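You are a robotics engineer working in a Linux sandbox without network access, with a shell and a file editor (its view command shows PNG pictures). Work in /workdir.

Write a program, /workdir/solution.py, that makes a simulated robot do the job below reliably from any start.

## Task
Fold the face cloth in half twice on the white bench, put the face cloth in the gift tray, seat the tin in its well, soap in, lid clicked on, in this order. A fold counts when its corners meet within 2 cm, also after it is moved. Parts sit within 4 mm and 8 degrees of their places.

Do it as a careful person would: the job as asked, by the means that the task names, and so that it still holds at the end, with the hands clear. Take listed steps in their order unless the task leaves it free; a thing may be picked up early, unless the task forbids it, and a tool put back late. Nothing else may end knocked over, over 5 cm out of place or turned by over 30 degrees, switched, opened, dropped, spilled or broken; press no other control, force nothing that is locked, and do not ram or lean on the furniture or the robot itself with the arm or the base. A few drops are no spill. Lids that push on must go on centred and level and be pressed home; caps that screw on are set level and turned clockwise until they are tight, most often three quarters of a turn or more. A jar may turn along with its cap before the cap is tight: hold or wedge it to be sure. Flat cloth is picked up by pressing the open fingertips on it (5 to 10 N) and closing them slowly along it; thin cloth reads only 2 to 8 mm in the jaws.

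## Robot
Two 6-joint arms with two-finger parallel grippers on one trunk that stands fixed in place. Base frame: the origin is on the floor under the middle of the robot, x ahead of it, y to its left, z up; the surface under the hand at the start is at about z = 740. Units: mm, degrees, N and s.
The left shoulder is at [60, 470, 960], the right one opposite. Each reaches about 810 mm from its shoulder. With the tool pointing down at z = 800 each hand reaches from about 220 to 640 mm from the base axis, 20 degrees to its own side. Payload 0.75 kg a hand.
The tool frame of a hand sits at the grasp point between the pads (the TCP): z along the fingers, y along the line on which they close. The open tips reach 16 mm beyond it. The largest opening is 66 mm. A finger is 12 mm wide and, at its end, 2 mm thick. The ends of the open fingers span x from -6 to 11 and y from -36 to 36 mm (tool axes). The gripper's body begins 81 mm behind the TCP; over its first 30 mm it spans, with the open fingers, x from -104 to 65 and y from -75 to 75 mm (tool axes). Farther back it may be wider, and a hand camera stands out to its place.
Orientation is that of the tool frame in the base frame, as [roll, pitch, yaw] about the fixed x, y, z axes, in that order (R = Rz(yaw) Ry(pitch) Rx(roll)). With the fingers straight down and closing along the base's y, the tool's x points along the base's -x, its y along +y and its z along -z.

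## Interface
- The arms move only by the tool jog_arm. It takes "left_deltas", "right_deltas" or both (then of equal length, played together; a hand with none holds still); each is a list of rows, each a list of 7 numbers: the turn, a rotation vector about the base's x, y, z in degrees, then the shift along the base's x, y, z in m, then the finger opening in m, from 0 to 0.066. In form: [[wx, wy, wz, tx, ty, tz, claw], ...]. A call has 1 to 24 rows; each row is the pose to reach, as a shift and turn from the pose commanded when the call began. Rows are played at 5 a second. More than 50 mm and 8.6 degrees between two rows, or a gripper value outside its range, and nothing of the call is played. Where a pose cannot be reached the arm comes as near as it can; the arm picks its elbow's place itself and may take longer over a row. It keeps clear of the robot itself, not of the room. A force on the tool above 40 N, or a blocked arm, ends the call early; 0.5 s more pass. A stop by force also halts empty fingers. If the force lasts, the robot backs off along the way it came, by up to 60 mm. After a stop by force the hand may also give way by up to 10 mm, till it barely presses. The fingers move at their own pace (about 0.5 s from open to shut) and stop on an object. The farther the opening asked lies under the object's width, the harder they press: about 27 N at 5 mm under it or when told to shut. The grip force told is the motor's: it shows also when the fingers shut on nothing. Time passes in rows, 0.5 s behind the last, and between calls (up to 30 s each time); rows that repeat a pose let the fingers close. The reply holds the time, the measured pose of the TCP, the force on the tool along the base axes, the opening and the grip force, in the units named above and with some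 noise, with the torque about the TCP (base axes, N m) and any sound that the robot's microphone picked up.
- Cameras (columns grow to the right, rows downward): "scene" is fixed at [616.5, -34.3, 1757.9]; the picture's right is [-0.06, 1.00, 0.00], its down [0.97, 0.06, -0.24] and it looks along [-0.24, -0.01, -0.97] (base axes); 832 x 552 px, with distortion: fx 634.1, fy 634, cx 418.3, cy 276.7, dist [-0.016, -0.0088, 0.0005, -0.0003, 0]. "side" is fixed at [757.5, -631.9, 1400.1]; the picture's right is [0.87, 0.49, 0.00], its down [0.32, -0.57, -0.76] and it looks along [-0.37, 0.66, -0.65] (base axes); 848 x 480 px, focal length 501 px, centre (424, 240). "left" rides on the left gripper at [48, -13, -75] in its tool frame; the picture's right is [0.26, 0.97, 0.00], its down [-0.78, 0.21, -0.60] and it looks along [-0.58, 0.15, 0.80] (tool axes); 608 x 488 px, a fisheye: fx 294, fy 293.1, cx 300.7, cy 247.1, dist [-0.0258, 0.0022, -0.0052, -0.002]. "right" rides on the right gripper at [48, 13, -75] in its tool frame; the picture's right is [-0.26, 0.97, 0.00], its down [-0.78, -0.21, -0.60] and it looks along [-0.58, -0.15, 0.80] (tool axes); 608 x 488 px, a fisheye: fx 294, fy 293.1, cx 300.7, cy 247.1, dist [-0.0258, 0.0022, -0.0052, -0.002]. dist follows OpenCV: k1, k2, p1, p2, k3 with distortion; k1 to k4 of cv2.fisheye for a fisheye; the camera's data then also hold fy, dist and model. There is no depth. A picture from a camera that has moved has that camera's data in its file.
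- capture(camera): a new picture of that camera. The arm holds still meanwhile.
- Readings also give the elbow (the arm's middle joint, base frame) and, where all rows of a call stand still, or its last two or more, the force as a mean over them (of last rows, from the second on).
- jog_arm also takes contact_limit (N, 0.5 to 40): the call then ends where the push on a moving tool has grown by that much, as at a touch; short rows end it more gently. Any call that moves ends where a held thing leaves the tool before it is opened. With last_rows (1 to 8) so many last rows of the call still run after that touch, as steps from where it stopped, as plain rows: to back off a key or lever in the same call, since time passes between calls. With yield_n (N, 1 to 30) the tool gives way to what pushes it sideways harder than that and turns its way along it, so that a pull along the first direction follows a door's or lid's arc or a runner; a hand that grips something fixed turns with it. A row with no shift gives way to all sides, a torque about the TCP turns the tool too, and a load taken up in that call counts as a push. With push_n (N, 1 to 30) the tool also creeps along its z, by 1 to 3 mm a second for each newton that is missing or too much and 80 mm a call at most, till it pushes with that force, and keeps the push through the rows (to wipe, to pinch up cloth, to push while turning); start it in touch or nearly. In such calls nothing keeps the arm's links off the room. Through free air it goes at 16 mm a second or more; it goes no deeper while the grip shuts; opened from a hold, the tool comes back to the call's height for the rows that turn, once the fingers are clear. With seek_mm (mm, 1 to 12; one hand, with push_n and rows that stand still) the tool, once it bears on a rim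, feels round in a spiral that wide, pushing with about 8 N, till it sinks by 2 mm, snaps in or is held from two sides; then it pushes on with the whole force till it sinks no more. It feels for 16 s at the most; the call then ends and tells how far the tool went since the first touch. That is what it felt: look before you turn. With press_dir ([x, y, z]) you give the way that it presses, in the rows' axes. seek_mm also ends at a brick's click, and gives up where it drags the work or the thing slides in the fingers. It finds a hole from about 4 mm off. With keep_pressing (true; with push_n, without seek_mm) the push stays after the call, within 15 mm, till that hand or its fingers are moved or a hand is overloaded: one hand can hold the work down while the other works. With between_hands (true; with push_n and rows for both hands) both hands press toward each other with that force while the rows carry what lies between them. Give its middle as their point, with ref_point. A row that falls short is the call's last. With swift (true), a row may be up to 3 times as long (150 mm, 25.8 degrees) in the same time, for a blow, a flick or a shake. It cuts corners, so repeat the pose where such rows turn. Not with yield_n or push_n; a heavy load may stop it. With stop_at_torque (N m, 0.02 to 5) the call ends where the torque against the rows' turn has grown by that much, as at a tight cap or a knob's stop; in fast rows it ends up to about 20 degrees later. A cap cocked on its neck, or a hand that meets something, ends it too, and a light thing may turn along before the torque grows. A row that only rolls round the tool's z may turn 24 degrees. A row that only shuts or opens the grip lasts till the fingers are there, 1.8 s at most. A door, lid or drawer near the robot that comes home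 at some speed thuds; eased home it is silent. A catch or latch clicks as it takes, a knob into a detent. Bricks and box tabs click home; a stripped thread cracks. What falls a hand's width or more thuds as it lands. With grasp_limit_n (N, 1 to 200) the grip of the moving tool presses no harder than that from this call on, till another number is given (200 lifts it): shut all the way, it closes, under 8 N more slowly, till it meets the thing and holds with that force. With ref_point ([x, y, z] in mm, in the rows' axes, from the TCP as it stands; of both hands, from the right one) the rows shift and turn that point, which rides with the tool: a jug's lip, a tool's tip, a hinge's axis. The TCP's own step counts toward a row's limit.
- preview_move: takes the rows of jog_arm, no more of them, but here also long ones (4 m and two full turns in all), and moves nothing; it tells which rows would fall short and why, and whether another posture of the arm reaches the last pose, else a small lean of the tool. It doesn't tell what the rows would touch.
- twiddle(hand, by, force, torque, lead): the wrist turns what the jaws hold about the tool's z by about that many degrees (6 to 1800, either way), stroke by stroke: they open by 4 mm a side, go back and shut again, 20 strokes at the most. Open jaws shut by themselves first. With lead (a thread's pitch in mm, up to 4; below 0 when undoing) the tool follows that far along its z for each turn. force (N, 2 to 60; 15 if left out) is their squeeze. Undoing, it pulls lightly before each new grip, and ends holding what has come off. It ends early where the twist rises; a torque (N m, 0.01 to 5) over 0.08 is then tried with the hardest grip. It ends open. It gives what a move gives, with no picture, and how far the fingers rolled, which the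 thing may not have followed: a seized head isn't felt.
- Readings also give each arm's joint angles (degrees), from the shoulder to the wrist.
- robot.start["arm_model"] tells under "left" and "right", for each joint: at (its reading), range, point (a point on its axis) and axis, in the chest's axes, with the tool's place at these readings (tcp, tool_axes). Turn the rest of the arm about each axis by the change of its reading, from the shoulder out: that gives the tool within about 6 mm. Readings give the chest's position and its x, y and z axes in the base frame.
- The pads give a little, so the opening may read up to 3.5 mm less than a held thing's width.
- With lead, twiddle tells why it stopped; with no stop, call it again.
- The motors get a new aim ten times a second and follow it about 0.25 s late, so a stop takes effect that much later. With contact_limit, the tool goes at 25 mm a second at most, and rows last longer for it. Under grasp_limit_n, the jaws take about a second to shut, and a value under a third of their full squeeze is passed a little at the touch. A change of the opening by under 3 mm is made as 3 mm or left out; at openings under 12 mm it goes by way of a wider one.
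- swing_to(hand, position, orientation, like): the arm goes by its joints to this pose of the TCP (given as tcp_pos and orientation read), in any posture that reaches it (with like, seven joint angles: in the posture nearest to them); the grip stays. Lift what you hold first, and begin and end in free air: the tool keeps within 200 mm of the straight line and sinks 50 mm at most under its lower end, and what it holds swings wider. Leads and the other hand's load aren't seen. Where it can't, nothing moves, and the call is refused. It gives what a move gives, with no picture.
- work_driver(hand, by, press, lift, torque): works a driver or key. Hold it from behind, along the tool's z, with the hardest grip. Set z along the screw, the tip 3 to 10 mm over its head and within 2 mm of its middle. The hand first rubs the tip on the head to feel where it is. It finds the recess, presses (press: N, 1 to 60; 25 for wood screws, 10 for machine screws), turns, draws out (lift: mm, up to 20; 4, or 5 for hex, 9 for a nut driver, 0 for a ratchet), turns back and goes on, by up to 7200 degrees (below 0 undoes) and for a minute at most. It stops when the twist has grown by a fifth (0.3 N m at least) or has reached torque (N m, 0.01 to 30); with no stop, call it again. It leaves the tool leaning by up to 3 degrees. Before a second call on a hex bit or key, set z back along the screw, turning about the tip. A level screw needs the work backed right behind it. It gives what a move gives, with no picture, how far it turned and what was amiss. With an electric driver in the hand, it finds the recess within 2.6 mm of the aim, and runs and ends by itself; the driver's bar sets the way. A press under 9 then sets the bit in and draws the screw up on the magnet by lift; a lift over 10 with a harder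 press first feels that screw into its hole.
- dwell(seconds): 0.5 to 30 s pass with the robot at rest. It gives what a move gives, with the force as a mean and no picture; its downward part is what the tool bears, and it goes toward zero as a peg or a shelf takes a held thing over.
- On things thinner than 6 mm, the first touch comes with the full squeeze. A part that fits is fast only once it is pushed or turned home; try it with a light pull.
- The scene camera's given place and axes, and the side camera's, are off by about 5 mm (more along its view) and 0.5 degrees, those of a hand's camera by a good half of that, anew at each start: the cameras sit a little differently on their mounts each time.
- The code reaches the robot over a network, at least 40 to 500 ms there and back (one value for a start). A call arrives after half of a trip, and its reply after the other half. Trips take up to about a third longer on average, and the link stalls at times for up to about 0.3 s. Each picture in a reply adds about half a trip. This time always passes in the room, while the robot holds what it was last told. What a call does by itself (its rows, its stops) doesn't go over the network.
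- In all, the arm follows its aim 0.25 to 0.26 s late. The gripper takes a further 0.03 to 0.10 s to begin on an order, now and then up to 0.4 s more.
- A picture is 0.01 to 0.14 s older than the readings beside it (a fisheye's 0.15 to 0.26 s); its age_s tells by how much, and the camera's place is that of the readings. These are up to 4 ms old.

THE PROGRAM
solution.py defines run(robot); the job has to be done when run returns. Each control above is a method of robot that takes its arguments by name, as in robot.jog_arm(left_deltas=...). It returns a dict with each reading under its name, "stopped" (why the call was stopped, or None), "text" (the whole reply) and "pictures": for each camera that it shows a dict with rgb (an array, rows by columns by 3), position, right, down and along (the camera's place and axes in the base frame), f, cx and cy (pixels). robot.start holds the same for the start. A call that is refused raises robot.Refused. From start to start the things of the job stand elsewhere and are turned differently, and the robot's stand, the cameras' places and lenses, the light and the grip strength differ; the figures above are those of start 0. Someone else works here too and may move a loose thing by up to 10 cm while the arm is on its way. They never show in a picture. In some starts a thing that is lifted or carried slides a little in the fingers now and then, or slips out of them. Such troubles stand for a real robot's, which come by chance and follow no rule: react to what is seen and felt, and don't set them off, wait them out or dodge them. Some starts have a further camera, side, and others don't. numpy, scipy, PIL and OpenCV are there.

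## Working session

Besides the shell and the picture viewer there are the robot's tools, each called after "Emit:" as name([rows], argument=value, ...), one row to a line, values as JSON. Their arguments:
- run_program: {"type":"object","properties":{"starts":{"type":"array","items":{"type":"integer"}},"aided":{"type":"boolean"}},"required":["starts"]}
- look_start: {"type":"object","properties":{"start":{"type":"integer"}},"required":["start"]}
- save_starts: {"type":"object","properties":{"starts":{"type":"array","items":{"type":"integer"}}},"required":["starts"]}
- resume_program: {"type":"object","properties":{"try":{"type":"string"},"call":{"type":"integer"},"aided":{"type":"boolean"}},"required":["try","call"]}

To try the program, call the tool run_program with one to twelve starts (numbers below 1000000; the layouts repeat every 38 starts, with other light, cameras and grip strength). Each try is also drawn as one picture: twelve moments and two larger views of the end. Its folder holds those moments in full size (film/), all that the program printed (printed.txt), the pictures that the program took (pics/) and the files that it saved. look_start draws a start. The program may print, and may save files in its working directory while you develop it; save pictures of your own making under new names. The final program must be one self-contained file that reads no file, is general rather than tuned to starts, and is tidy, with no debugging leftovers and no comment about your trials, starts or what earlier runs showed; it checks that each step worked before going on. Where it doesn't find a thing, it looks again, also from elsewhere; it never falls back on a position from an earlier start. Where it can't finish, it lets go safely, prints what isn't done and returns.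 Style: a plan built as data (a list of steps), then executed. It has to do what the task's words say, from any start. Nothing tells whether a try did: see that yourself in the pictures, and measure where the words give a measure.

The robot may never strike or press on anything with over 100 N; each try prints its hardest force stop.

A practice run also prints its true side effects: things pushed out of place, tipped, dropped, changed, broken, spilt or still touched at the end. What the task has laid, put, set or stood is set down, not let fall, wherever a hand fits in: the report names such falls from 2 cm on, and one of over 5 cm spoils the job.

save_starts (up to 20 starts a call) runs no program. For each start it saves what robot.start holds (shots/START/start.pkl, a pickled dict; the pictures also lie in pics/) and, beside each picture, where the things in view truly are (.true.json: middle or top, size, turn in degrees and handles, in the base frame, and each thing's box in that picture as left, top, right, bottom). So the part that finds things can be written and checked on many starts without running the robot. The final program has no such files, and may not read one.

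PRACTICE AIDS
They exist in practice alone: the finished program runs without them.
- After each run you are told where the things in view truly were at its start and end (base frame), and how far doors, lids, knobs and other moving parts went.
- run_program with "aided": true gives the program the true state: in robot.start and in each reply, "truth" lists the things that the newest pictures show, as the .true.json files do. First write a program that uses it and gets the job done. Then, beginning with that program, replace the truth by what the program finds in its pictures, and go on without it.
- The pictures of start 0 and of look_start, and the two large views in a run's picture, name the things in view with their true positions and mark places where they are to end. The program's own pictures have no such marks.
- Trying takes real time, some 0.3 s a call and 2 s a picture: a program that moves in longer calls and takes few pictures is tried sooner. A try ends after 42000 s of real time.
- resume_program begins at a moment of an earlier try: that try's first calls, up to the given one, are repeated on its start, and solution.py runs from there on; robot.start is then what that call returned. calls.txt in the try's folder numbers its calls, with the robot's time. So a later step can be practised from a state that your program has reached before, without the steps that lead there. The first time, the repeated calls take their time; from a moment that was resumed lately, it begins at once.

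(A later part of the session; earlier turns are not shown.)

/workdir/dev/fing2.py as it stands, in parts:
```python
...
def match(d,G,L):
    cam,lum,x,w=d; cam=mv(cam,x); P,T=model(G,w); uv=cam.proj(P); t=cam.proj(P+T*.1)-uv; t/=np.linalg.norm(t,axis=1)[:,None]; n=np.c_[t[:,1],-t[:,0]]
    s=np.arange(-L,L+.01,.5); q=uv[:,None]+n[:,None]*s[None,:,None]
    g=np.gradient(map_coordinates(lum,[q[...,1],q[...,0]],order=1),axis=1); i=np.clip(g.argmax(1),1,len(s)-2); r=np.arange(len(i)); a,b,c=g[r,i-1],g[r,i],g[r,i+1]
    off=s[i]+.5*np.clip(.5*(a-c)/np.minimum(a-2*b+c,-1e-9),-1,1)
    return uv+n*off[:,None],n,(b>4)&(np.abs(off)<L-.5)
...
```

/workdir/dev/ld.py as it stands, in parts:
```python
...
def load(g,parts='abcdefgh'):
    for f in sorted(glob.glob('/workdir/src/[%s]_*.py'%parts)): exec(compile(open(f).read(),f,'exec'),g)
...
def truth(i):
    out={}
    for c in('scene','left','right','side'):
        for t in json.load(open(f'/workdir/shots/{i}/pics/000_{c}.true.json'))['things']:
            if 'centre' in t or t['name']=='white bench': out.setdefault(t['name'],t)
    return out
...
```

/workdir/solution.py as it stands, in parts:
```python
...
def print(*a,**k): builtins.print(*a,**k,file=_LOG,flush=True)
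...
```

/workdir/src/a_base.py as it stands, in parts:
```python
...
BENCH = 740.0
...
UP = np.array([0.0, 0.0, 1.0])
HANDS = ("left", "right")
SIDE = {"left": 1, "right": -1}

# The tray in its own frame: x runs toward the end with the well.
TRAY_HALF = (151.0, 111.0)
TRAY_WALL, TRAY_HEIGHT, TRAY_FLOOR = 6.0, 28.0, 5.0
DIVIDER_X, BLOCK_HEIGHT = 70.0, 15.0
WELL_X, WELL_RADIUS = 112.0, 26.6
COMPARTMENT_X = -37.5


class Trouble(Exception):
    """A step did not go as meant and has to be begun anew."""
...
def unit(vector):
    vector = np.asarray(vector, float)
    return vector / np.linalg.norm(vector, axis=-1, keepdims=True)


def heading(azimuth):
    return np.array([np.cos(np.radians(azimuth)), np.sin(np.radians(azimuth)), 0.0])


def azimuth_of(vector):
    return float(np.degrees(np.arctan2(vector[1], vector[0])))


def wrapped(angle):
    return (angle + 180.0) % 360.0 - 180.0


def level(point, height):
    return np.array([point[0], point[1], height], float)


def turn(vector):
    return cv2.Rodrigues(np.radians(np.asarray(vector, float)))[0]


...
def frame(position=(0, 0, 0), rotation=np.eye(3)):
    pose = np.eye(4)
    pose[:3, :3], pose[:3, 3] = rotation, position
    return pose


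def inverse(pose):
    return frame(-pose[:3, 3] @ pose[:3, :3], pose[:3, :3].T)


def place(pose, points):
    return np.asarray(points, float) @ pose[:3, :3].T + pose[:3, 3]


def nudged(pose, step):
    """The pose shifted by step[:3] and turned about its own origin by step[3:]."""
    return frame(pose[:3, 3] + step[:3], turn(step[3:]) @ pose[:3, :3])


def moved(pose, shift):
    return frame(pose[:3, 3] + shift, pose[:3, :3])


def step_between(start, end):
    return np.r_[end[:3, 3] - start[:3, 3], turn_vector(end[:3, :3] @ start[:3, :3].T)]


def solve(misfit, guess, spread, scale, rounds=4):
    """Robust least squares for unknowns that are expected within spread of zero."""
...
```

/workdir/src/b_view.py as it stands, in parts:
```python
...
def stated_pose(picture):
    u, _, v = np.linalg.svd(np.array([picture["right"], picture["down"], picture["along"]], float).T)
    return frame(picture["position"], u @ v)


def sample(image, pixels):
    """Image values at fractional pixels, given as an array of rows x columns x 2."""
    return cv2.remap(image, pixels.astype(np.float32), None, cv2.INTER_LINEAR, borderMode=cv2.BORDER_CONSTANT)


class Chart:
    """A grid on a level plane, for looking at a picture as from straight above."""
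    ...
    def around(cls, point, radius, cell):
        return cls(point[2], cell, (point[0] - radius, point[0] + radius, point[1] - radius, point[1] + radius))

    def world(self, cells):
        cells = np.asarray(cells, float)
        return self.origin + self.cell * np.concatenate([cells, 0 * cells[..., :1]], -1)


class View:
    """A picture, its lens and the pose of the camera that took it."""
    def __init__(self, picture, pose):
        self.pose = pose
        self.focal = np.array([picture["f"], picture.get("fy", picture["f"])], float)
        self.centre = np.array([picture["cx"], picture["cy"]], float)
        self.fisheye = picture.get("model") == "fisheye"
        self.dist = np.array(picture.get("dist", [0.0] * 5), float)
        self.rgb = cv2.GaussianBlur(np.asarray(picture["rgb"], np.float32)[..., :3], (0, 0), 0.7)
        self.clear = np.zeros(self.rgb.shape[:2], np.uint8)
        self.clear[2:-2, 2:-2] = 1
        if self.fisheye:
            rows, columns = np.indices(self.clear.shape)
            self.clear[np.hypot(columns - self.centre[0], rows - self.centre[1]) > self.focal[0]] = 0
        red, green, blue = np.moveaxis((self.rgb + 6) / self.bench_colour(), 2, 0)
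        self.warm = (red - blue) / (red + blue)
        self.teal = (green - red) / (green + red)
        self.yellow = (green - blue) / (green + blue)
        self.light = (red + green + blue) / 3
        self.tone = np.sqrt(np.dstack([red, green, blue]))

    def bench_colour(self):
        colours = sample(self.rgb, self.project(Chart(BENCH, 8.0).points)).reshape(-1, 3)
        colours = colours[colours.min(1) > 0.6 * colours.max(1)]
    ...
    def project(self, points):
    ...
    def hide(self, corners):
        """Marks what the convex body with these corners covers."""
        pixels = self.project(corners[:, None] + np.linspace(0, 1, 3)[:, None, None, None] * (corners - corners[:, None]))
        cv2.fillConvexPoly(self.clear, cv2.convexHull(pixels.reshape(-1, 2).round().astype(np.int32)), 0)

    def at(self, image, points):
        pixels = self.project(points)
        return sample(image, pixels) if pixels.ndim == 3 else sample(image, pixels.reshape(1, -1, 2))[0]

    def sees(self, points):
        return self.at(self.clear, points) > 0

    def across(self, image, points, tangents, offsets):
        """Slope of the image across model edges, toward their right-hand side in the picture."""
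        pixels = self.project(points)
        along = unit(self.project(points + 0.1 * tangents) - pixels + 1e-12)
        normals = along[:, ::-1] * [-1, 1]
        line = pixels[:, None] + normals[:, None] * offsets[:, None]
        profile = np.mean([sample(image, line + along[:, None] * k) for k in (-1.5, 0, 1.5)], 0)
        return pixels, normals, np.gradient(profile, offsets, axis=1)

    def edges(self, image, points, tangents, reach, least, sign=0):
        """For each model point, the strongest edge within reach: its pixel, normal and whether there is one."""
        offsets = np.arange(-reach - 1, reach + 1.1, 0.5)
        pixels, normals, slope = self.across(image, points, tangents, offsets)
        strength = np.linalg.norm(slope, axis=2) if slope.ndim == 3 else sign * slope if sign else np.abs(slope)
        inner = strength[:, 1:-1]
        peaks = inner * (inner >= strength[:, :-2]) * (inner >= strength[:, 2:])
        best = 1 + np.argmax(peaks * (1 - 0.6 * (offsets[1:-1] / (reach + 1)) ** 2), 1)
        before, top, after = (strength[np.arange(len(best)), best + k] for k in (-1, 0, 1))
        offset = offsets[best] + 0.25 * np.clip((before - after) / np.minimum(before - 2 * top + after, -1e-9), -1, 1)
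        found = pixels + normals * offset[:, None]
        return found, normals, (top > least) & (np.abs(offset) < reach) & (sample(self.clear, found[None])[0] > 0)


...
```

View /workdir/dev/img/a.png

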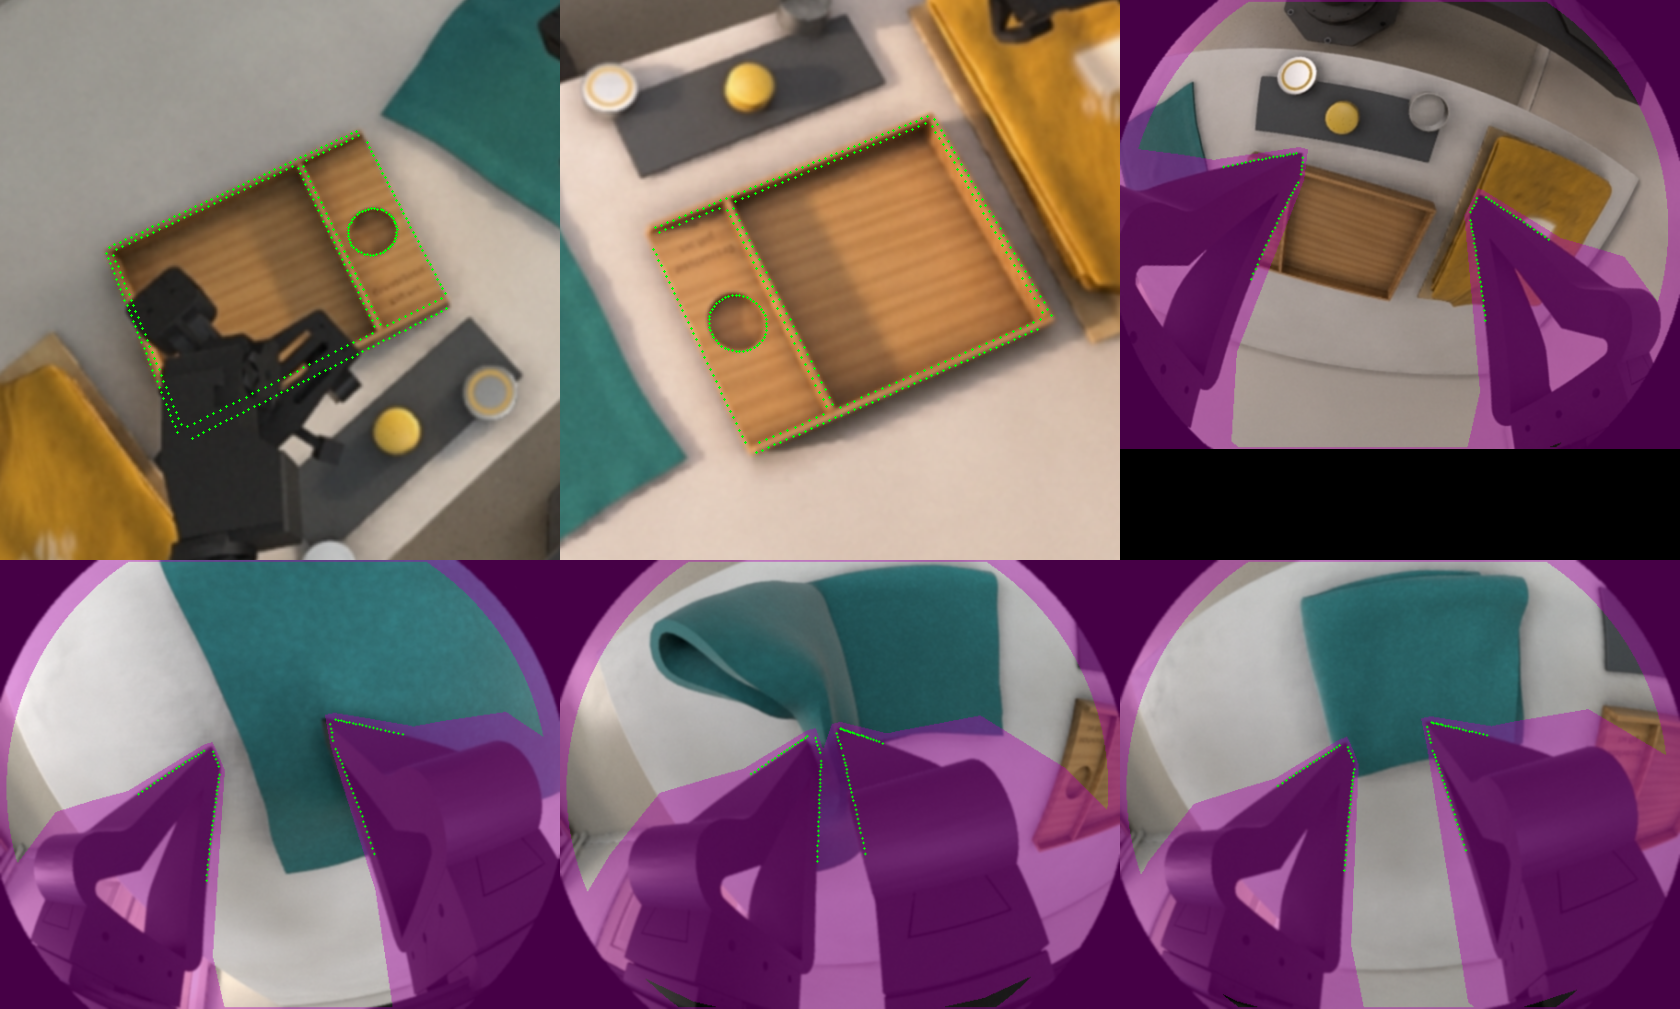

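```bash
cd /workdir/src
python3 - <<'EOF'
s=open('a_base.py').read()
s=s.replace('''def nudged(pose, step):
    """The pose shifted by step[:3] and turned about its own origin by step[3:]."""
    return frame(pose[:3, 3] + step[:3], turn(step[3:]) @ pose[:3, :3])
''','''def nudged(pose, step, pivot=None):
    """The pose shifted by step[:3] and turned by step[3:] about the pivot or its own origin."""
    pivot, rotation = pose[:3, 3] if pivot is None else pivot, turn(step[3:])
    return frame(pivot + rotation @ (pose[:3, 3] - pivot) + step[:3], rotation @ pose[:3, :3])
''')
open('a_base.py','w').write(s)
s=open('b_view.py').read()
s=s[:s.index('    def edges(self')]
s=s.replace('''        self.tone = np.sqrt(np.dstack([red, green, blue]))
''','''        self.tone = np.sqrt(np.dstack([red, green, blue]))
        self.brown = red - blue
        self.dim = np.minimum(self.rgb.max(2), 110) / 400
''')
s+='''    def match(self, edge, reach):
        """For each point of an edge, the strongest slope within reach: its pixel, normal and whether there is one."""
        offsets = np.arange(-reach - 1, reach + 1.1, 0.5)
        pixels, normals, slope = self.across(edge, offsets)
        inner = slope[:, 1:-1]
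        peaks = inner * (inner >= slope[:, :-2]) * (inner >= slope[:, 2:])
        best = 1 + np.argmax(peaks * (1 - 0.6 * (offsets[1:-1] / (reach + 1)) ** 2), 1)
        before, top, after = (slope[np.arange(len(best)), best + k] for k in (-1, 0, 1))
        offset = offsets[best] + 0.25 * np.clip((before - after) / np.minimum(before - 2 * top + after, -1e-9), -1, 1)
        found = pixels + normals * offset[:, None]
        good = (top > EDGE_SLOPE) & (top >= np.maximum(before, after)) & (np.abs(offset) < reach)
        return found, normals, good & (sample(self.clear, found[None])[0] > 0)


# An edge shows in one channel of a view, as a rise (sign 1) or fall (-1) toward its right, or either way (0).
Edge = namedtuple("Edge", "points tangents channel sign")
Fit = namedtuple("Fit", "pose support seen")


def line(start, end, count, channel="tone", sign=0):
    start, end = np.array(start, float), np.array(end, float)
    return Edge(np.linspace(start, end, count), np.tile(unit(end - start), (count, 1)), channel, sign)


def circle(radius, height, channel="tone", sign=0, centre=(0, 0), count=48):
    angles = np.arange(count) * 2 * np.pi / count
    out = np.stack([np.cos(angles), np.sin(angles), 0 * angles], 1)
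    return Edge(out * radius + [*centre, height], np.cross(UP, out), channel, sign)


def fit_shape(views, shape, guess, spread, reaches, pivot=None, start=(0,) * 6):
    """Moves a shape's edges onto those in the views, searching less widely each round.

    shape(eye) lists the edges that show from an eye in the shape's frame. In the result, support is
    the share of the points in sight that lie on an edge, and seen is the share that is in sight.
    """
    x = np.array(start, float)
    for reach in reaches:
        pose, matches, in_sight, total = nudged(guess, x, pivot), [], 0, 0
        for view in views:
            parts = []
            for edge in shape(place(inverse(pose), view.pose[:3, 3])):
                posed = edge._replace(points=place(pose, edge.points), tangents=edge.tangents @ pose[:3, :3].T)
                found, normals, good = view.match(posed, reach)
                visible = view.sees(posed.points)
                parts.append(np.hstack([edge.points, found, normals])[good & visible])
                in_sight, total = in_sight + visible.sum(), total + len(visible)
            matches.append((view, *np.hsplit(np.vstack(parts), [3, 5])))

        def misfit(step):
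            trial = nudged(guess, step, pivot)
            return np.concatenate([((view.project(place(trial, points)) - found) * normals).sum(1)
                                   for view, points, found, normals in matches])

        x = solve(misfit, x, spread, max(reach / 5, 0.6), rounds=3)
    return Fit(nudged(guess, x, pivot), np.sum(np.abs(misfit(x)) < 0.8) / max(in_sight, 1), in_sight / total)


# ---------------------------------------------------------------- the fingers

def finger_edges(_eye):
    """The outline of the fully open fingers as a hand camera sees it, in the tool frame."""
    outline = (((14.61, 13.85, -14), (9.12, 1.72, 13.6), 20), ((6.67, -0.2, 16), (0.26, -0.2, 16), 5),
               ((-1.99, 0, 13.6), (-14.09, 3.07, -24), 24))
    return [line(*(np.add([start, end], [0, OPEN / 2, 0]) * [1, side, 1]), count, "dim", side)
            for side in (-1, 1) for start, end, count in outline]


def finger_bodies(opening):
    """Corners of convex bodies that hold the fingers and their knuckles, in the tool frame."""
    blade = [(10, -1.2, 17), (-2.5, -1.2, 17), (10, 2, 17), (-2.5, 2, 17), (22, -1.2, -45), (-24, 3, -45),
             (23, 30, -45), (-24, 30, -45)]
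    knuckle = [(21, -1.2, -29), (21, 26, -29), (-24, 3, -45), (-24, 40, -40), (24, -1.2, -70), (24, 45, -70),
               (-40, 3, -70), (-40, 60, -70)]
    return [(np.array(body) + [0, opening / 2, 0]) * [1, side, 1] for body in (blade, knuckle) for side in (-1, 1)]


# ---------------------------------------------------------------- the tray

def tray_outline(eye):
    """The edges between tray and bench, anticlockwise."""
    x, y = TRAY_HALF
    right, left = (0 if side * eye[1] > y else TRAY_HEIGHT for side in (-1, 1))
    closed, low = 0 if eye[0] < -x else TRAY_HEIGHT, 0 if eye[0] > x else BLOCK_HEIGHT
    sides = (((5 - x, -y, right), (x - 5, -y, right), 48), ((x, 12 - y, low), (x, y - 12, low), 34),
             ((x - 5, y, left), (5 - x, y, left), 48), ((-x, y - 5, closed), (-x, 5 - y, closed), 34))
    return [line(*side, "brown", -1) for side in sides]


def tray_edges(eye):
    x, y, top = TRAY_HALF[0] - TRAY_WALL, TRAY_HALF[1] - TRAY_WALL, TRAY_HEIGHT
    edges = tray_outline(eye) + [circle(WELL_RADIUS, BLOCK_HEIGHT, centre=(WELL_X, 0))]
    edges += [line((at, 5 - y, top), (at, y - 5, top), 30) for at in (-x, DIVIDER_X, DIVIDER_X + TRAY_WALL)]
    for side in (-y, y):
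        edges += [line((5 - x, side, top), (DIVIDER_X - 5, side, top), 30), line((82, side, top), (x, side, top), 10)]
    return edges


def search_tray(view, yaws):
    """The place and turn of the wooden rectangle that has bare bench round it."""
    chart = Chart(BENCH + TRAY_HEIGHT / 2, 5.0)
    wood = (view.warm > 0.2) & (view.yellow < 0.42)
    evidence = np.where(wood, 1.0, np.where(view.light > 0.35, -1.0, 0.0)).astype(np.float32) * view.clear
    evidence = view.at(evidence, chart.points)
    grid = Chart.around(np.zeros(3), 220, chart.cell).points
    best = (0.3, None)
    for yaw in yaws:
        beyond = (np.abs(grid @ turn(UP * yaw))[..., :2] - TRAY_HALF).max(2)
        kernel = np.select([beyond < -40, beyond < 0, beyond < 25], [0.3, 1.0, -1.0]).astype(np.float32)
        score = cv2.filter2D(evidence, -1, kernel / np.abs(kernel).sum(), borderType=cv2.BORDER_CONSTANT)
        _, peak, _, cell = cv2.minMaxLoc(score)
        if peak > best[0]:
            best = (peak, frame(level(chart.world(cell), BENCH), turn(UP * yaw)))
    return best[1]


def fit_tray(views, guess, spread, pivot=None):
    outline = fit_shape(views, tray_outline, guess, spread, (20, 12, 6, 4), pivot)
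    start = step_between(*(pose @ frame(place(inverse(guess), guess[:3, 3] if pivot is None else pivot))
                           for pose in (guess, outline.pose)))
    return fit_shape(views, tray_edges, guess, spread, (4, 3, 2), pivot, start)


def find_tray(view, spread, yaw=None):
    """The tray's pose from one view, or None. yaw is its turn where that is roughly known."""
    rough = search_tray(view, range(0, 180, 4) if yaw is None else yaw + np.arange(-32, 33, 4))
    if rough is None:
        return None
    flips = (0, 180) if yaw is None else (0,)
    fit = max((fit_tray([view], rough @ frame(rotation=turn(UP * flip)), spread) for flip in flips),
              key=lambda each: each.support)
    return fit if fit.support > 0.55 and fit.seen > 0.4 else None
'''
s=s.replace('''    def across(self, image, points, tangents, offsets):
        """Slope of the image across model edges, toward their right-hand side in the picture."""
        pixels = self.project(points)
        along = unit(self.project(points + 0.1 * tangents) - pixels + 1e-12)
        normals = along[:, ::-1] * [-1, 1]
        line = pixels[:, None] + normals[:, None] * offsets[:, None]
        profile = np.mean([sample(image, line + along[:, None] * k) for k in (-1.5, 0, 1.5)], 0)
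        return pixels, normals, np.gradient(profile, offsets, axis=1)
''','''    def across(self, edge, offsets):
        """Pixels and normals of an edge, and the picture's slope at these offsets from it."""
        pixels = self.project(edge.points)
        along = unit(self.project(edge.points + 0.1 * edge.tangents) - pixels + 1e-12)
        normals = along[:, ::-1] * [-1, 1]
        section = pixels[:, None] + normals[:, None] * offsets[:, None]
        profile = np.mean([sample(getattr(self, edge.channel), section + along[:, None] * k) for k in (-1.5, 0, 1.5)], 0)
        slope = np.gradient(profile, offsets, axis=1)
        if slope.ndim == 3:
            return pixels, normals, np.linalg.norm(slope, axis=2)
        return pixels, normals, edge.sign * slope if edge.sign else np.abs(slope)
''')
open('b_view.py','w').write(s)
s=open('a_base.py').read()
s=s.replace('''SIDE = {"left": 1, "right": -1}
''','''SIDE = {"left": 1, "right": -1}
EDGE_SLOPE = 0.008                          # least change per pixel that counts as an edge

OPEN = 66.0
FINGERTIPS = (3.7, 0.0, 16.0)               # in the tool frame
WRIST = (0.0, 0.0, -200.0)
REACH = 584.0                               # from shoulder to wrist
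PLAY = np.array([0.28, 0.9, 0.75, 0.3, 0.4, 0.33])   # by how much each joint trails its command
''')
open('a_base.py','w').write(s)
EOF
cat > d_arm.py <<'EOF'


# ---------------------------------------------------------------- the arms

def tool_pose(target, azimuth, lean=0.0, roll=0.0, point=(0, 0, 0)):
    """Puts a point of the tool frame on the target, with the hand facing the azimuth.

    lean swings the fingertips forward about the line on which they close, roll swings them to the left.
    """
    rotation = turn(UP * azimuth) @ turn([roll, 0, 0]) @ turn([0, -lean, 0]) @ np.diag([-1.0, 1.0, -1.0])
    return frame(target - rotation @ np.asarray(point, float), rotation)


def waypoints(start, goals, step, swing):
    """Poses of each hand in equally many even steps from start through the goals."""
    poses = {hand: [] for hand in goals}
    for ends in zip(*goals.values()):
        ends = dict(zip(goals, ends))
        gaps = {hand: step_between(start[hand], ends[hand]) for hand in goals}
        count = int(max(max(np.linalg.norm(gap[:3]) / step, np.linalg.norm(gap[3:]) / swing) for gap in gaps.values())) + 1
        for hand in goals:
            poses[hand] += [nudged(start[hand], gaps[hand] * (k + 1) / count) for k in range(count)]
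        start = ends
    return poses


class Arm:
    """An arm's joints, with what is learnt about where its tool and camera truly are."""

    def __init__(self, hand, start):
        model = start["arm_model"][hand]
        chest = frame(start["chest position"], np.array(start["chest axes"], float).T)
        self.hand = hand
        self.moving = [i for i, axis in enumerate(model["axis"]) if np.any(axis)]
        self.rest = np.array(model["at"], float)[self.moving]
        self.limits = np.array(model["range"], float)[self.moving]
        self.points = place(chest, model["point"])[self.moving]
        self.axes = unit(np.array(model["axis"], float)[self.moving]) @ chest[:3, :3].T
        u, _, v = np.linalg.svd(np.array(model["tool_axes"], float).T)
        self.rest_pose = chest @ frame(model["tcp"], u @ v)
        self.shoulder = self.points[1]
        self.offsets, self.shift, self.lead = np.zeros(6), np.zeros(3), np.zeros(6)
        self.read(start)
        self.opening = self.width
        self.stated_mount = self.mount = inverse(self.forward(self.joints)[0]) @ stated_pose(start["pictures"][hand])

    def read(self, reply):
        self.joints = np.array(reply[self.hand + "_joint angles"], float)[self.moving]
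        self.width = float(reply[self.hand + "_grip_width"])
        self.force = np.array(reply[self.hand + "_force"], float)
        roll, pitch, yaw = reply[self.hand + "_orientation"]
        stated = frame(reply[self.hand + "_tcp_pos"], turn([0, 0, yaw]) @ turn([0, pitch, 0]) @ turn([roll, 0, 0]))
        self.joints = self.backward(stated, self.joints)

    def forward(self, joints):
        """The tool pose by the arm's model, and its change per degree of each joint."""
        chain, axes, points = np.eye(4), [], []
        for axis, point, angle in zip(self.axes, self.points, joints - self.rest):
            axes.append(chain[:3, :3] @ axis)
            points.append(place(chain, point))
            rotation = turn(axis * angle)
            chain = chain @ frame(point - rotation @ point, rotation)
        pose = chain @ self.rest_pose
        return pose, np.hstack([np.radians(np.cross(axes, pose[:3, 3] - points)), axes]).T

    def backward(self, pose, joints):
        for _ in range(25):
            reached, slopes = self.forward(joints)
            gap = step_between(reached, pose)
            if np.abs(gap).max() < 0.005:
                break
            joints = joints + np.clip(np.linalg.solve(slopes.T @ slopes + 1e-3 * np.eye(6), slopes.T @ gap), -15, 15)
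        return joints

    def true_pose(self, joints):
        return moved(self.forward(joints + self.offsets)[0], self.shift)

    @property
    def pose(self):
        return self.true_pose(self.joints)

    def reaches(self, pose, spare=0.0):
        return np.linalg.norm(place(pose, WRIST) - self.shoulder) <= REACH - spare

    def toward(self, point):
        return azimuth_of(point - self.shoulder)

    def least_lean(self, poses_at, least=0, most=45):
        """The smallest lean at which all the poses that poses_at(lean) lists are within reach."""
        for lean in range(least, most + 1):
            if all(self.reaches(pose) for pose in poses_at(lean)):
                return lean
        raise Trouble("out of the %s hand's reach" % self.hand)

    def commands(self, poses):
        """For each true pose: the command that leads every joint by its play, the joints and that lead."""
        joints, lead, plan = self.joints, self.lead, []
        for pose in poses:
            goal = self.backward(moved(pose, -self.shift), joints + self.offsets) - self.offsets
            joints, lead = goal, np.clip(lead + 12 * (goal - joints), -PLAY, PLAY)
            plan.append((self.forward(joints + lead)[0], joints, lead))
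        return plan


class Rig:
    """The robot, moved and seen through in the true world frame."""

    def __init__(self, robot):
        self.robot = robot
        self.arms = {hand: Arm(hand, robot.start) for hand in HANDS}
        self.left, self.right = self.arms["left"], self.arms["right"]
        self.fixed = {name: stated_pose(picture) for name, picture in robot.start["pictures"].items() if name not in HANDS}

    def jog(self, rows, **options):
        try:
            reply = self.robot.jog_arm(**{hand + "_deltas": rows[hand] for hand in rows}, **options)
        except self.robot.Refused as refusal:
            raise Trouble("move refused: %s" % refusal)
        for arm in self.arms.values():
            arm.read(reply)
        for hand in rows:
            self.arms[hand].opening = rows[hand][-1][6] * 1000
        return reply

    def follow(self, goals, step=34.0, opening=None, hold=0, **options):
        """Takes the hands through their lists of poses. Only a move with a contact limit may end early."""
        poses = waypoints({hand: self.arms[hand].pose for hand in goals}, goals, step, 6.5)
        count = len(next(iter(poses.values())))
        plans = {hand: self.arms[hand].commands(poses[hand]) for hand in goals}
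        before = {hand: self.arms[hand].forward(self.arms[hand].joints + self.arms[hand].lead)[0] for hand in goals}
        commands = waypoints(before, {hand: [entry[0] for entry in plans[hand]] for hand in goals}, 49.0, 8.4)
        for hand in goals:
            commands[hand] += commands[hand][-1:] * hold
        total = len(next(iter(commands.values())))
        for first in range(0, total, 24):
            rows = {}
            for hand in goals:
                claw = (self.arms[hand].opening if opening is None else opening) / 1000
                steps = [step_between(before[hand], pose) for pose in commands[hand][first:first + 24]]
                rows[hand] = [[*map(float, gap[3:]), *map(float, gap[:3] / 1000), float(claw)] for gap in steps]
                before[hand] = commands[hand][first:first + 24][-1]
            reply = self.jog(rows, **options)
            if reply["stopped"]:
                break
        for hand in goals:
            _, joints, lead = plans[hand][count - 1]
            arm = self.arms[hand]
            arm.lead = np.clip(lead + (0 if reply["stopped"] else joints - arm.joints), -PLAY, PLAY)
        if reply["stopped"] and "contact_limit" not in options:
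            raise Trouble("move stopped: %s" % reply["stopped"])
        return reply

    def go(self, goals, within=3.0, tries=3, **options):
        """Follows the poses, then corrects until the hands are that close to the last ones."""
        self.follow(goals, **options)
        for _ in range(tries):
            off = {hand: poses[-1:] for hand, poses in goals.items() if self.distance(hand, poses[-1]) > within}
            if not off:
                return
            self.follow(off, hold=1)

    def distance(self, hand, pose):
        gap = step_between(self.arms[hand].pose, pose)
        return max(np.linalg.norm(gap[:3]), np.linalg.norm(gap[3:]))

    def grip(self, hands, opening, rows=2, **options):
        return self.jog({hand: [[0.0] * 6 + [opening / 1000]] * rows for hand in hands}, **options)

    def look(self, camera, mask=True):
        picture = self.robot.capture(camera=camera)["pictures"][camera]
        if camera not in HANDS:
            return View(picture, self.fixed[camera])
        arm = self.arms[camera]
        arm.joints = arm.backward(stated_pose(picture) @ inverse(arm.stated_mount), arm.joints)
        view = View(picture, arm.pose @ arm.mount)
        for body in finger_bodies(arm.width) if mask else ():
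            view.hide(place(arm.pose, body))
        return view
EOF
cat > e_cal.py <<'EOF'


# ---------------------------------------------------------------- getting ready

class Job:
    """The robot and what is known about the work so far."""

    def __init__(self, robot):
        self.rig = Rig(robot)
        self.tray = None

    def park(self, hands=HANDS):
        """Lifts the hands and takes them out to their own sides, clear of the work and of the cameras' view."""
        goals = {}
        for hand in hands:
            arm = self.rig.arms[hand]
            rest = tool_pose(level(arm.shoulder + [280, SIDE[hand] * 10, 0], BENCH + 230), 0)
            lifted = moved(arm.pose, UP * max(0, BENCH + 130 - arm.pose[2, 3]))
            while not arm.reaches(lifted):
                lifted = moved(lifted, -5 * heading(arm.toward(lifted[:3, 3])))
            if self.rig.distance(hand, rest) > 25:
                goals[hand] = [lifted, rest]
        if goals:
            self.rig.follow(goals, step=44, hold=1)

    def aim(self, hand, target, distance, swing=0.0, lean=10):
        """A pose within reach whose camera has the target in the free part of its picture."""
        arm = self.rig.arms[hand]
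        for extra in range(0, 300, 20):
            for angle in range(lean, 51, 2):
                pose = tool_pose(target, arm.toward(target) + swing, angle,
                                 point=(30 - 0.22 * (distance + extra + 75), 0, distance + extra))
                if arm.reaches(pose, 8):
                    return pose
        raise Trouble("no view within reach")


def sight_tray(job, hand, yaw):
    """Pictures of the tray from several sides: the joints and the tray's pose in the camera's frame for each."""
    rig, arm = job.rig, job.rig.arms[hand]
    bare, sightings = [], []
    for swing, lean, distance in ((0, 20, 200), (25, 30, 230), (-25, 14, 220)):
        rig.follow({hand: [job.aim(hand, job.tray[:3, 3], distance, swing, lean)]}, step=44, opening=OPEN, hold=2)
        view = rig.look(hand, mask=False)
        bare.append(view.posed(arm.stated_mount))
        sightings.append((arm.joints, view))
    fingers = fit_shape(bare, finger_edges, np.eye(4), [2.5] * 3 + [0.2] * 3, (28, 20, 12, 8, 5, 3, 2), arm.stated_mount[:3, 3])
    if fingers.support < 0.6:
        raise Trouble("the %s fingers were not recognised" % hand)
    arm.mount = inverse(fingers.pose) @ arm.stated_mount
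    found = []
    for joints, view in sightings:
        view.pose = arm.true_pose(joints) @ arm.mount
        for body in finger_bodies(OPEN):
            view.hide(place(arm.true_pose(joints), body))
        fit = find_tray(view, [20, 20, 15, 3, 3, 5], yaw)
        if fit:
            found.append((joints, inverse(view.pose) @ fit.pose))
    if len(found) < 2:
        raise Trouble("the %s hand did not see the tray" % hand)
    return found


def calibrate(job):
    """Learns how the arms and cameras are off, with the tray as the common landmark."""
    rig = job.rig
    job.park()
    scene = rig.look("scene")
    rough = find_tray(scene, [15, 15, 8, 0.5, 0.5, 5])
    if not rough:
        raise Trouble("the tray was not found")
    job.tray = guess = frame(level(rough.pose[:3, 3], BENCH), turn(UP * azimuth_of(rough.pose[:3, 0])))
    sightings = {}
    for hand in HANDS:
        sightings[hand] = sight_tray(job, hand, azimuth_of(guess[:3, 0]))
        job.park([hand])
    mounts = {hand: rig.arms[hand].mount for hand in HANDS}

    def misfit(x):
        job.tray, gaps = nudged(guess, np.array([x[0], x[1], 0, 0, 0, x[2]])), []
        for hand, own in zip(HANDS, x[3:].reshape(2, -1)):
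            arm = rig.arms[hand]
            arm.offsets, arm.shift, arm.mount = own[:6], own[6:9], nudged(mounts[hand], own[9:])
            gaps += [step_between(arm.true_pose(joints) @ arm.mount @ seen, job.tray) for joints, seen in sightings[hand]]
        return (np.array(gaps) / [0.7, 0.7, 0.7, 0.2, 0.2, 0.2]).ravel()

    spread = [8, 8, 1] + 2 * ([0.5, 0.4, 0.4, 2, 2, 2] + [3] * 3 + [0.4] * 3 + [0.2] * 3)
    x = np.zeros(len(spread))
    for scale in (100, 10, 2):
        x = solve(misfit, x, spread, scale, rounds=3)
    if np.abs(misfit(x)).max() > 8:
        raise Trouble("the views of the tray do not agree")
    scene = rig.look("scene")
    fit = fit_tray([scene], job.tray, [5, 5, 8, 0.5, 0.5, 0.5], scene.pose[:3, 3])
    if fit.support < 0.55:
        raise Trouble("the tray has moved")
    rig.fixed["scene"] = job.tray @ inverse(fit.pose) @ scene.pose
EOF
cd ..; cat > dev/hooks.py <<'EOF'


# ---- dev hooks
import pickle, builtins, sys, traceback, time as _time
np.set_printoptions(precision=1, suppress=True, linewidth=200)
_OUT = open('out.txt', 'w')
def note(*a): builtins.print(*a, file=_OUT, flush=True)
class Spy:
    def __init__(s, robot):
        s.robot, s.start, s.Refused, s.log, s.truth, s.time = robot, robot.start, robot.Refused, [], {}, 0
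        s.take(robot.start)
    def take(s, r):
        tr = r.get('truth')
        if isinstance(tr, dict): tr = tr['things']
        for t in tr or []:
            if 'centre' in t or t['name'] == 'white bench': s.truth[t['name']] = t
        s.time = r.get('time', s.time)
    def __getattr__(s, name):
        def call(**k):
            r = getattr(s.robot, name)(**k); s.take(r)
            s.log.append((name, k, r))
            if name == 'capture': note(len(s.log), 'capture', k['camera'])
            else:
                hs = [h for h in HANDS if h + '_deltas' in k]
                note(len(s.log), name, 't', r.get('time'), {a: b for a, b in k.items() if 'deltas' not in a} or '',
                     *['%s n%d %s F%s w%s' % (h[0], len(k[h + '_deltas']), np.array(r[h + '_tcp_pos']), np.array(r[h + '_force']), r[h + '_grip_width']) for h in hs], r['stopped'] or '')
            return r
        return call
def run(robot):
    global SPY
    SPY = Spy(robot); job = Job(SPY); SPY.job = job; SPY.extra = {}
    try: experiment(job)
    except Exception: builtins.print(traceback.format_exc()[-600:]); note(traceback.format_exc())
    finally:
        for e in SPY.log:
            for p in e[2].get('pictures', {}).values(): p.pop('rgb', None)
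        cal = {h: (a.offsets, a.shift, a.mount) for h, a in job.rig.arms.items()}
        pickle.dump(dict(log=SPY.log, cal=cal, fixed=job.rig.fixed, tray=job.tray, extra=SPY.extra), open('log.pkl', 'wb'))
EOF
cat > dev/x1.py <<'EOF'
def experiment(job):
    rig=job.rig; calibrate(job); T=SPY.truth; t=T['gift tray']
    print('tray',job.tray[:2,3]-t['centre'][:2],round(wrapped(azimuth_of(job.tray[:3,0])-t['yaw']),1),'t',SPY.time)
    for h,a in rig.arms.items(): print(h,a.offsets,a.shift,step_between(a.stated_mount,a.mount))
    for name in ('soap tin','round soap','soap tin lid'):
        c=np.array(T[name]['centre'])
        for pose in (job.aim('left',c,110,0,5),tool_pose(c+UP*45,-55,20)):
            rig.follow({'left':[pose]},hold=1); e=[step_between(pose,rig.left.pose)]
            for k in range(3): rig.follow({'left':[pose]},hold=1); e.append(step_between(pose,rig.left.pose))
            note(name,np.array(e)); rig.look('left')
        rig.follow({'left':[moved(pose,UP*60)]})
    job.park()
EOF
cat > dev/build.sh <<'EOF'
#!/bin/bash
# build.sh [experiment]  -> solution.py
cd /workdir
if [ -n "$1" ]; then cat src/[a-y]_*.py dev/hooks.py dev/$1.py > solution.py; else cat src/[a-z]_*.py > solution.py; fi
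python3 -m py_compile solution.py && wc -l solution.py
EOF
chmod +x dev/build.sh; dev/build.sh x1
cat > dev/t1.py <<'EOF'
from ld import *
load(globals())
o=[]
for i in range(38):
    s=start(i); t=truth(i)['gift tray']; p=s['pictures']['scene']; v=View(p,stated_pose(p)); f=find_tray(v,[15,15,8,.5,.5,5])
    a=Arm('left',s); p=s['pictures']['left']; v=View(p,a.stated_mount); g=fit_shape([v],finger_edges,np.eye(4),[2.5]*3+[.2]*3,(28,20,12,8,5,3,2),a.stated_mount[:3,3])
    o.append((f.support,wrapped(azimuth_of(f.pose[:3,0])-t['yaw']),g.support))
print(np.array(o).T)
a=Arm('left',s); print(a.pose, a.stated_mount, a.commands([a.pose])[0][1]-a.joints)
EOF
python3 dev/t1.py
```

```text
673 solution.py
[[ 1.    1.    1.    0.73  0.99  0.98  1.    1.    1.    0.84  1.    1.    1.    1.    1.    0.99  0.93  0.97  1.    0.97  1.    1.    0.95  0.91  0.9   0.99  0.94  1.    0.92  1.    0.97  0.9
   1.    1.    1.    0.95  0.85  1.  ]
 [-0.13 -0.24 -0.79  0.39 -0.35 -1.1   0.38 -0.54 -0.38 -0.61 -0.29  0.14  0.01 -0.43 -0.26  0.61  0.31 -0.37  0.07  0.27  0.17  0.61 -0.79 -0.27  0.61 -0.29 -0.5   0.39  0.29  0.34  0.36  0.36
  -0.17 -0.51 -0.85  0.42  0.04  0.34]
 [ 1.    1.    0.99  0.98  0.99  1.    0.94  0.98  1.    1.    1.    0.97  0.97  0.99  0.94  0.98  1.    0.99  0.97  1.    0.98  0.98  1.    0.97  1.    1.    0.99  1.    1.    1.    1.    0.98
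   1.    0.97  0.98  0.98  1.    1.  ]]
[[  -1.      0.     -0.01  309.4 ]
 [   0.      1.      0.02  173.2 ]
 [   0.01    0.02   -1.   1080.8 ]
 [   0.      0.      0.      1.  ]] [[  0.26  -0.78  -0.58  48.11]
 [  0.97   0.2    0.15 -13.13]
 [ -0.    -0.6    0.8  -73.75]
 [  0.     0.     0.     1.  ]] [0. 0. 0. 0. 0. 0.]
```

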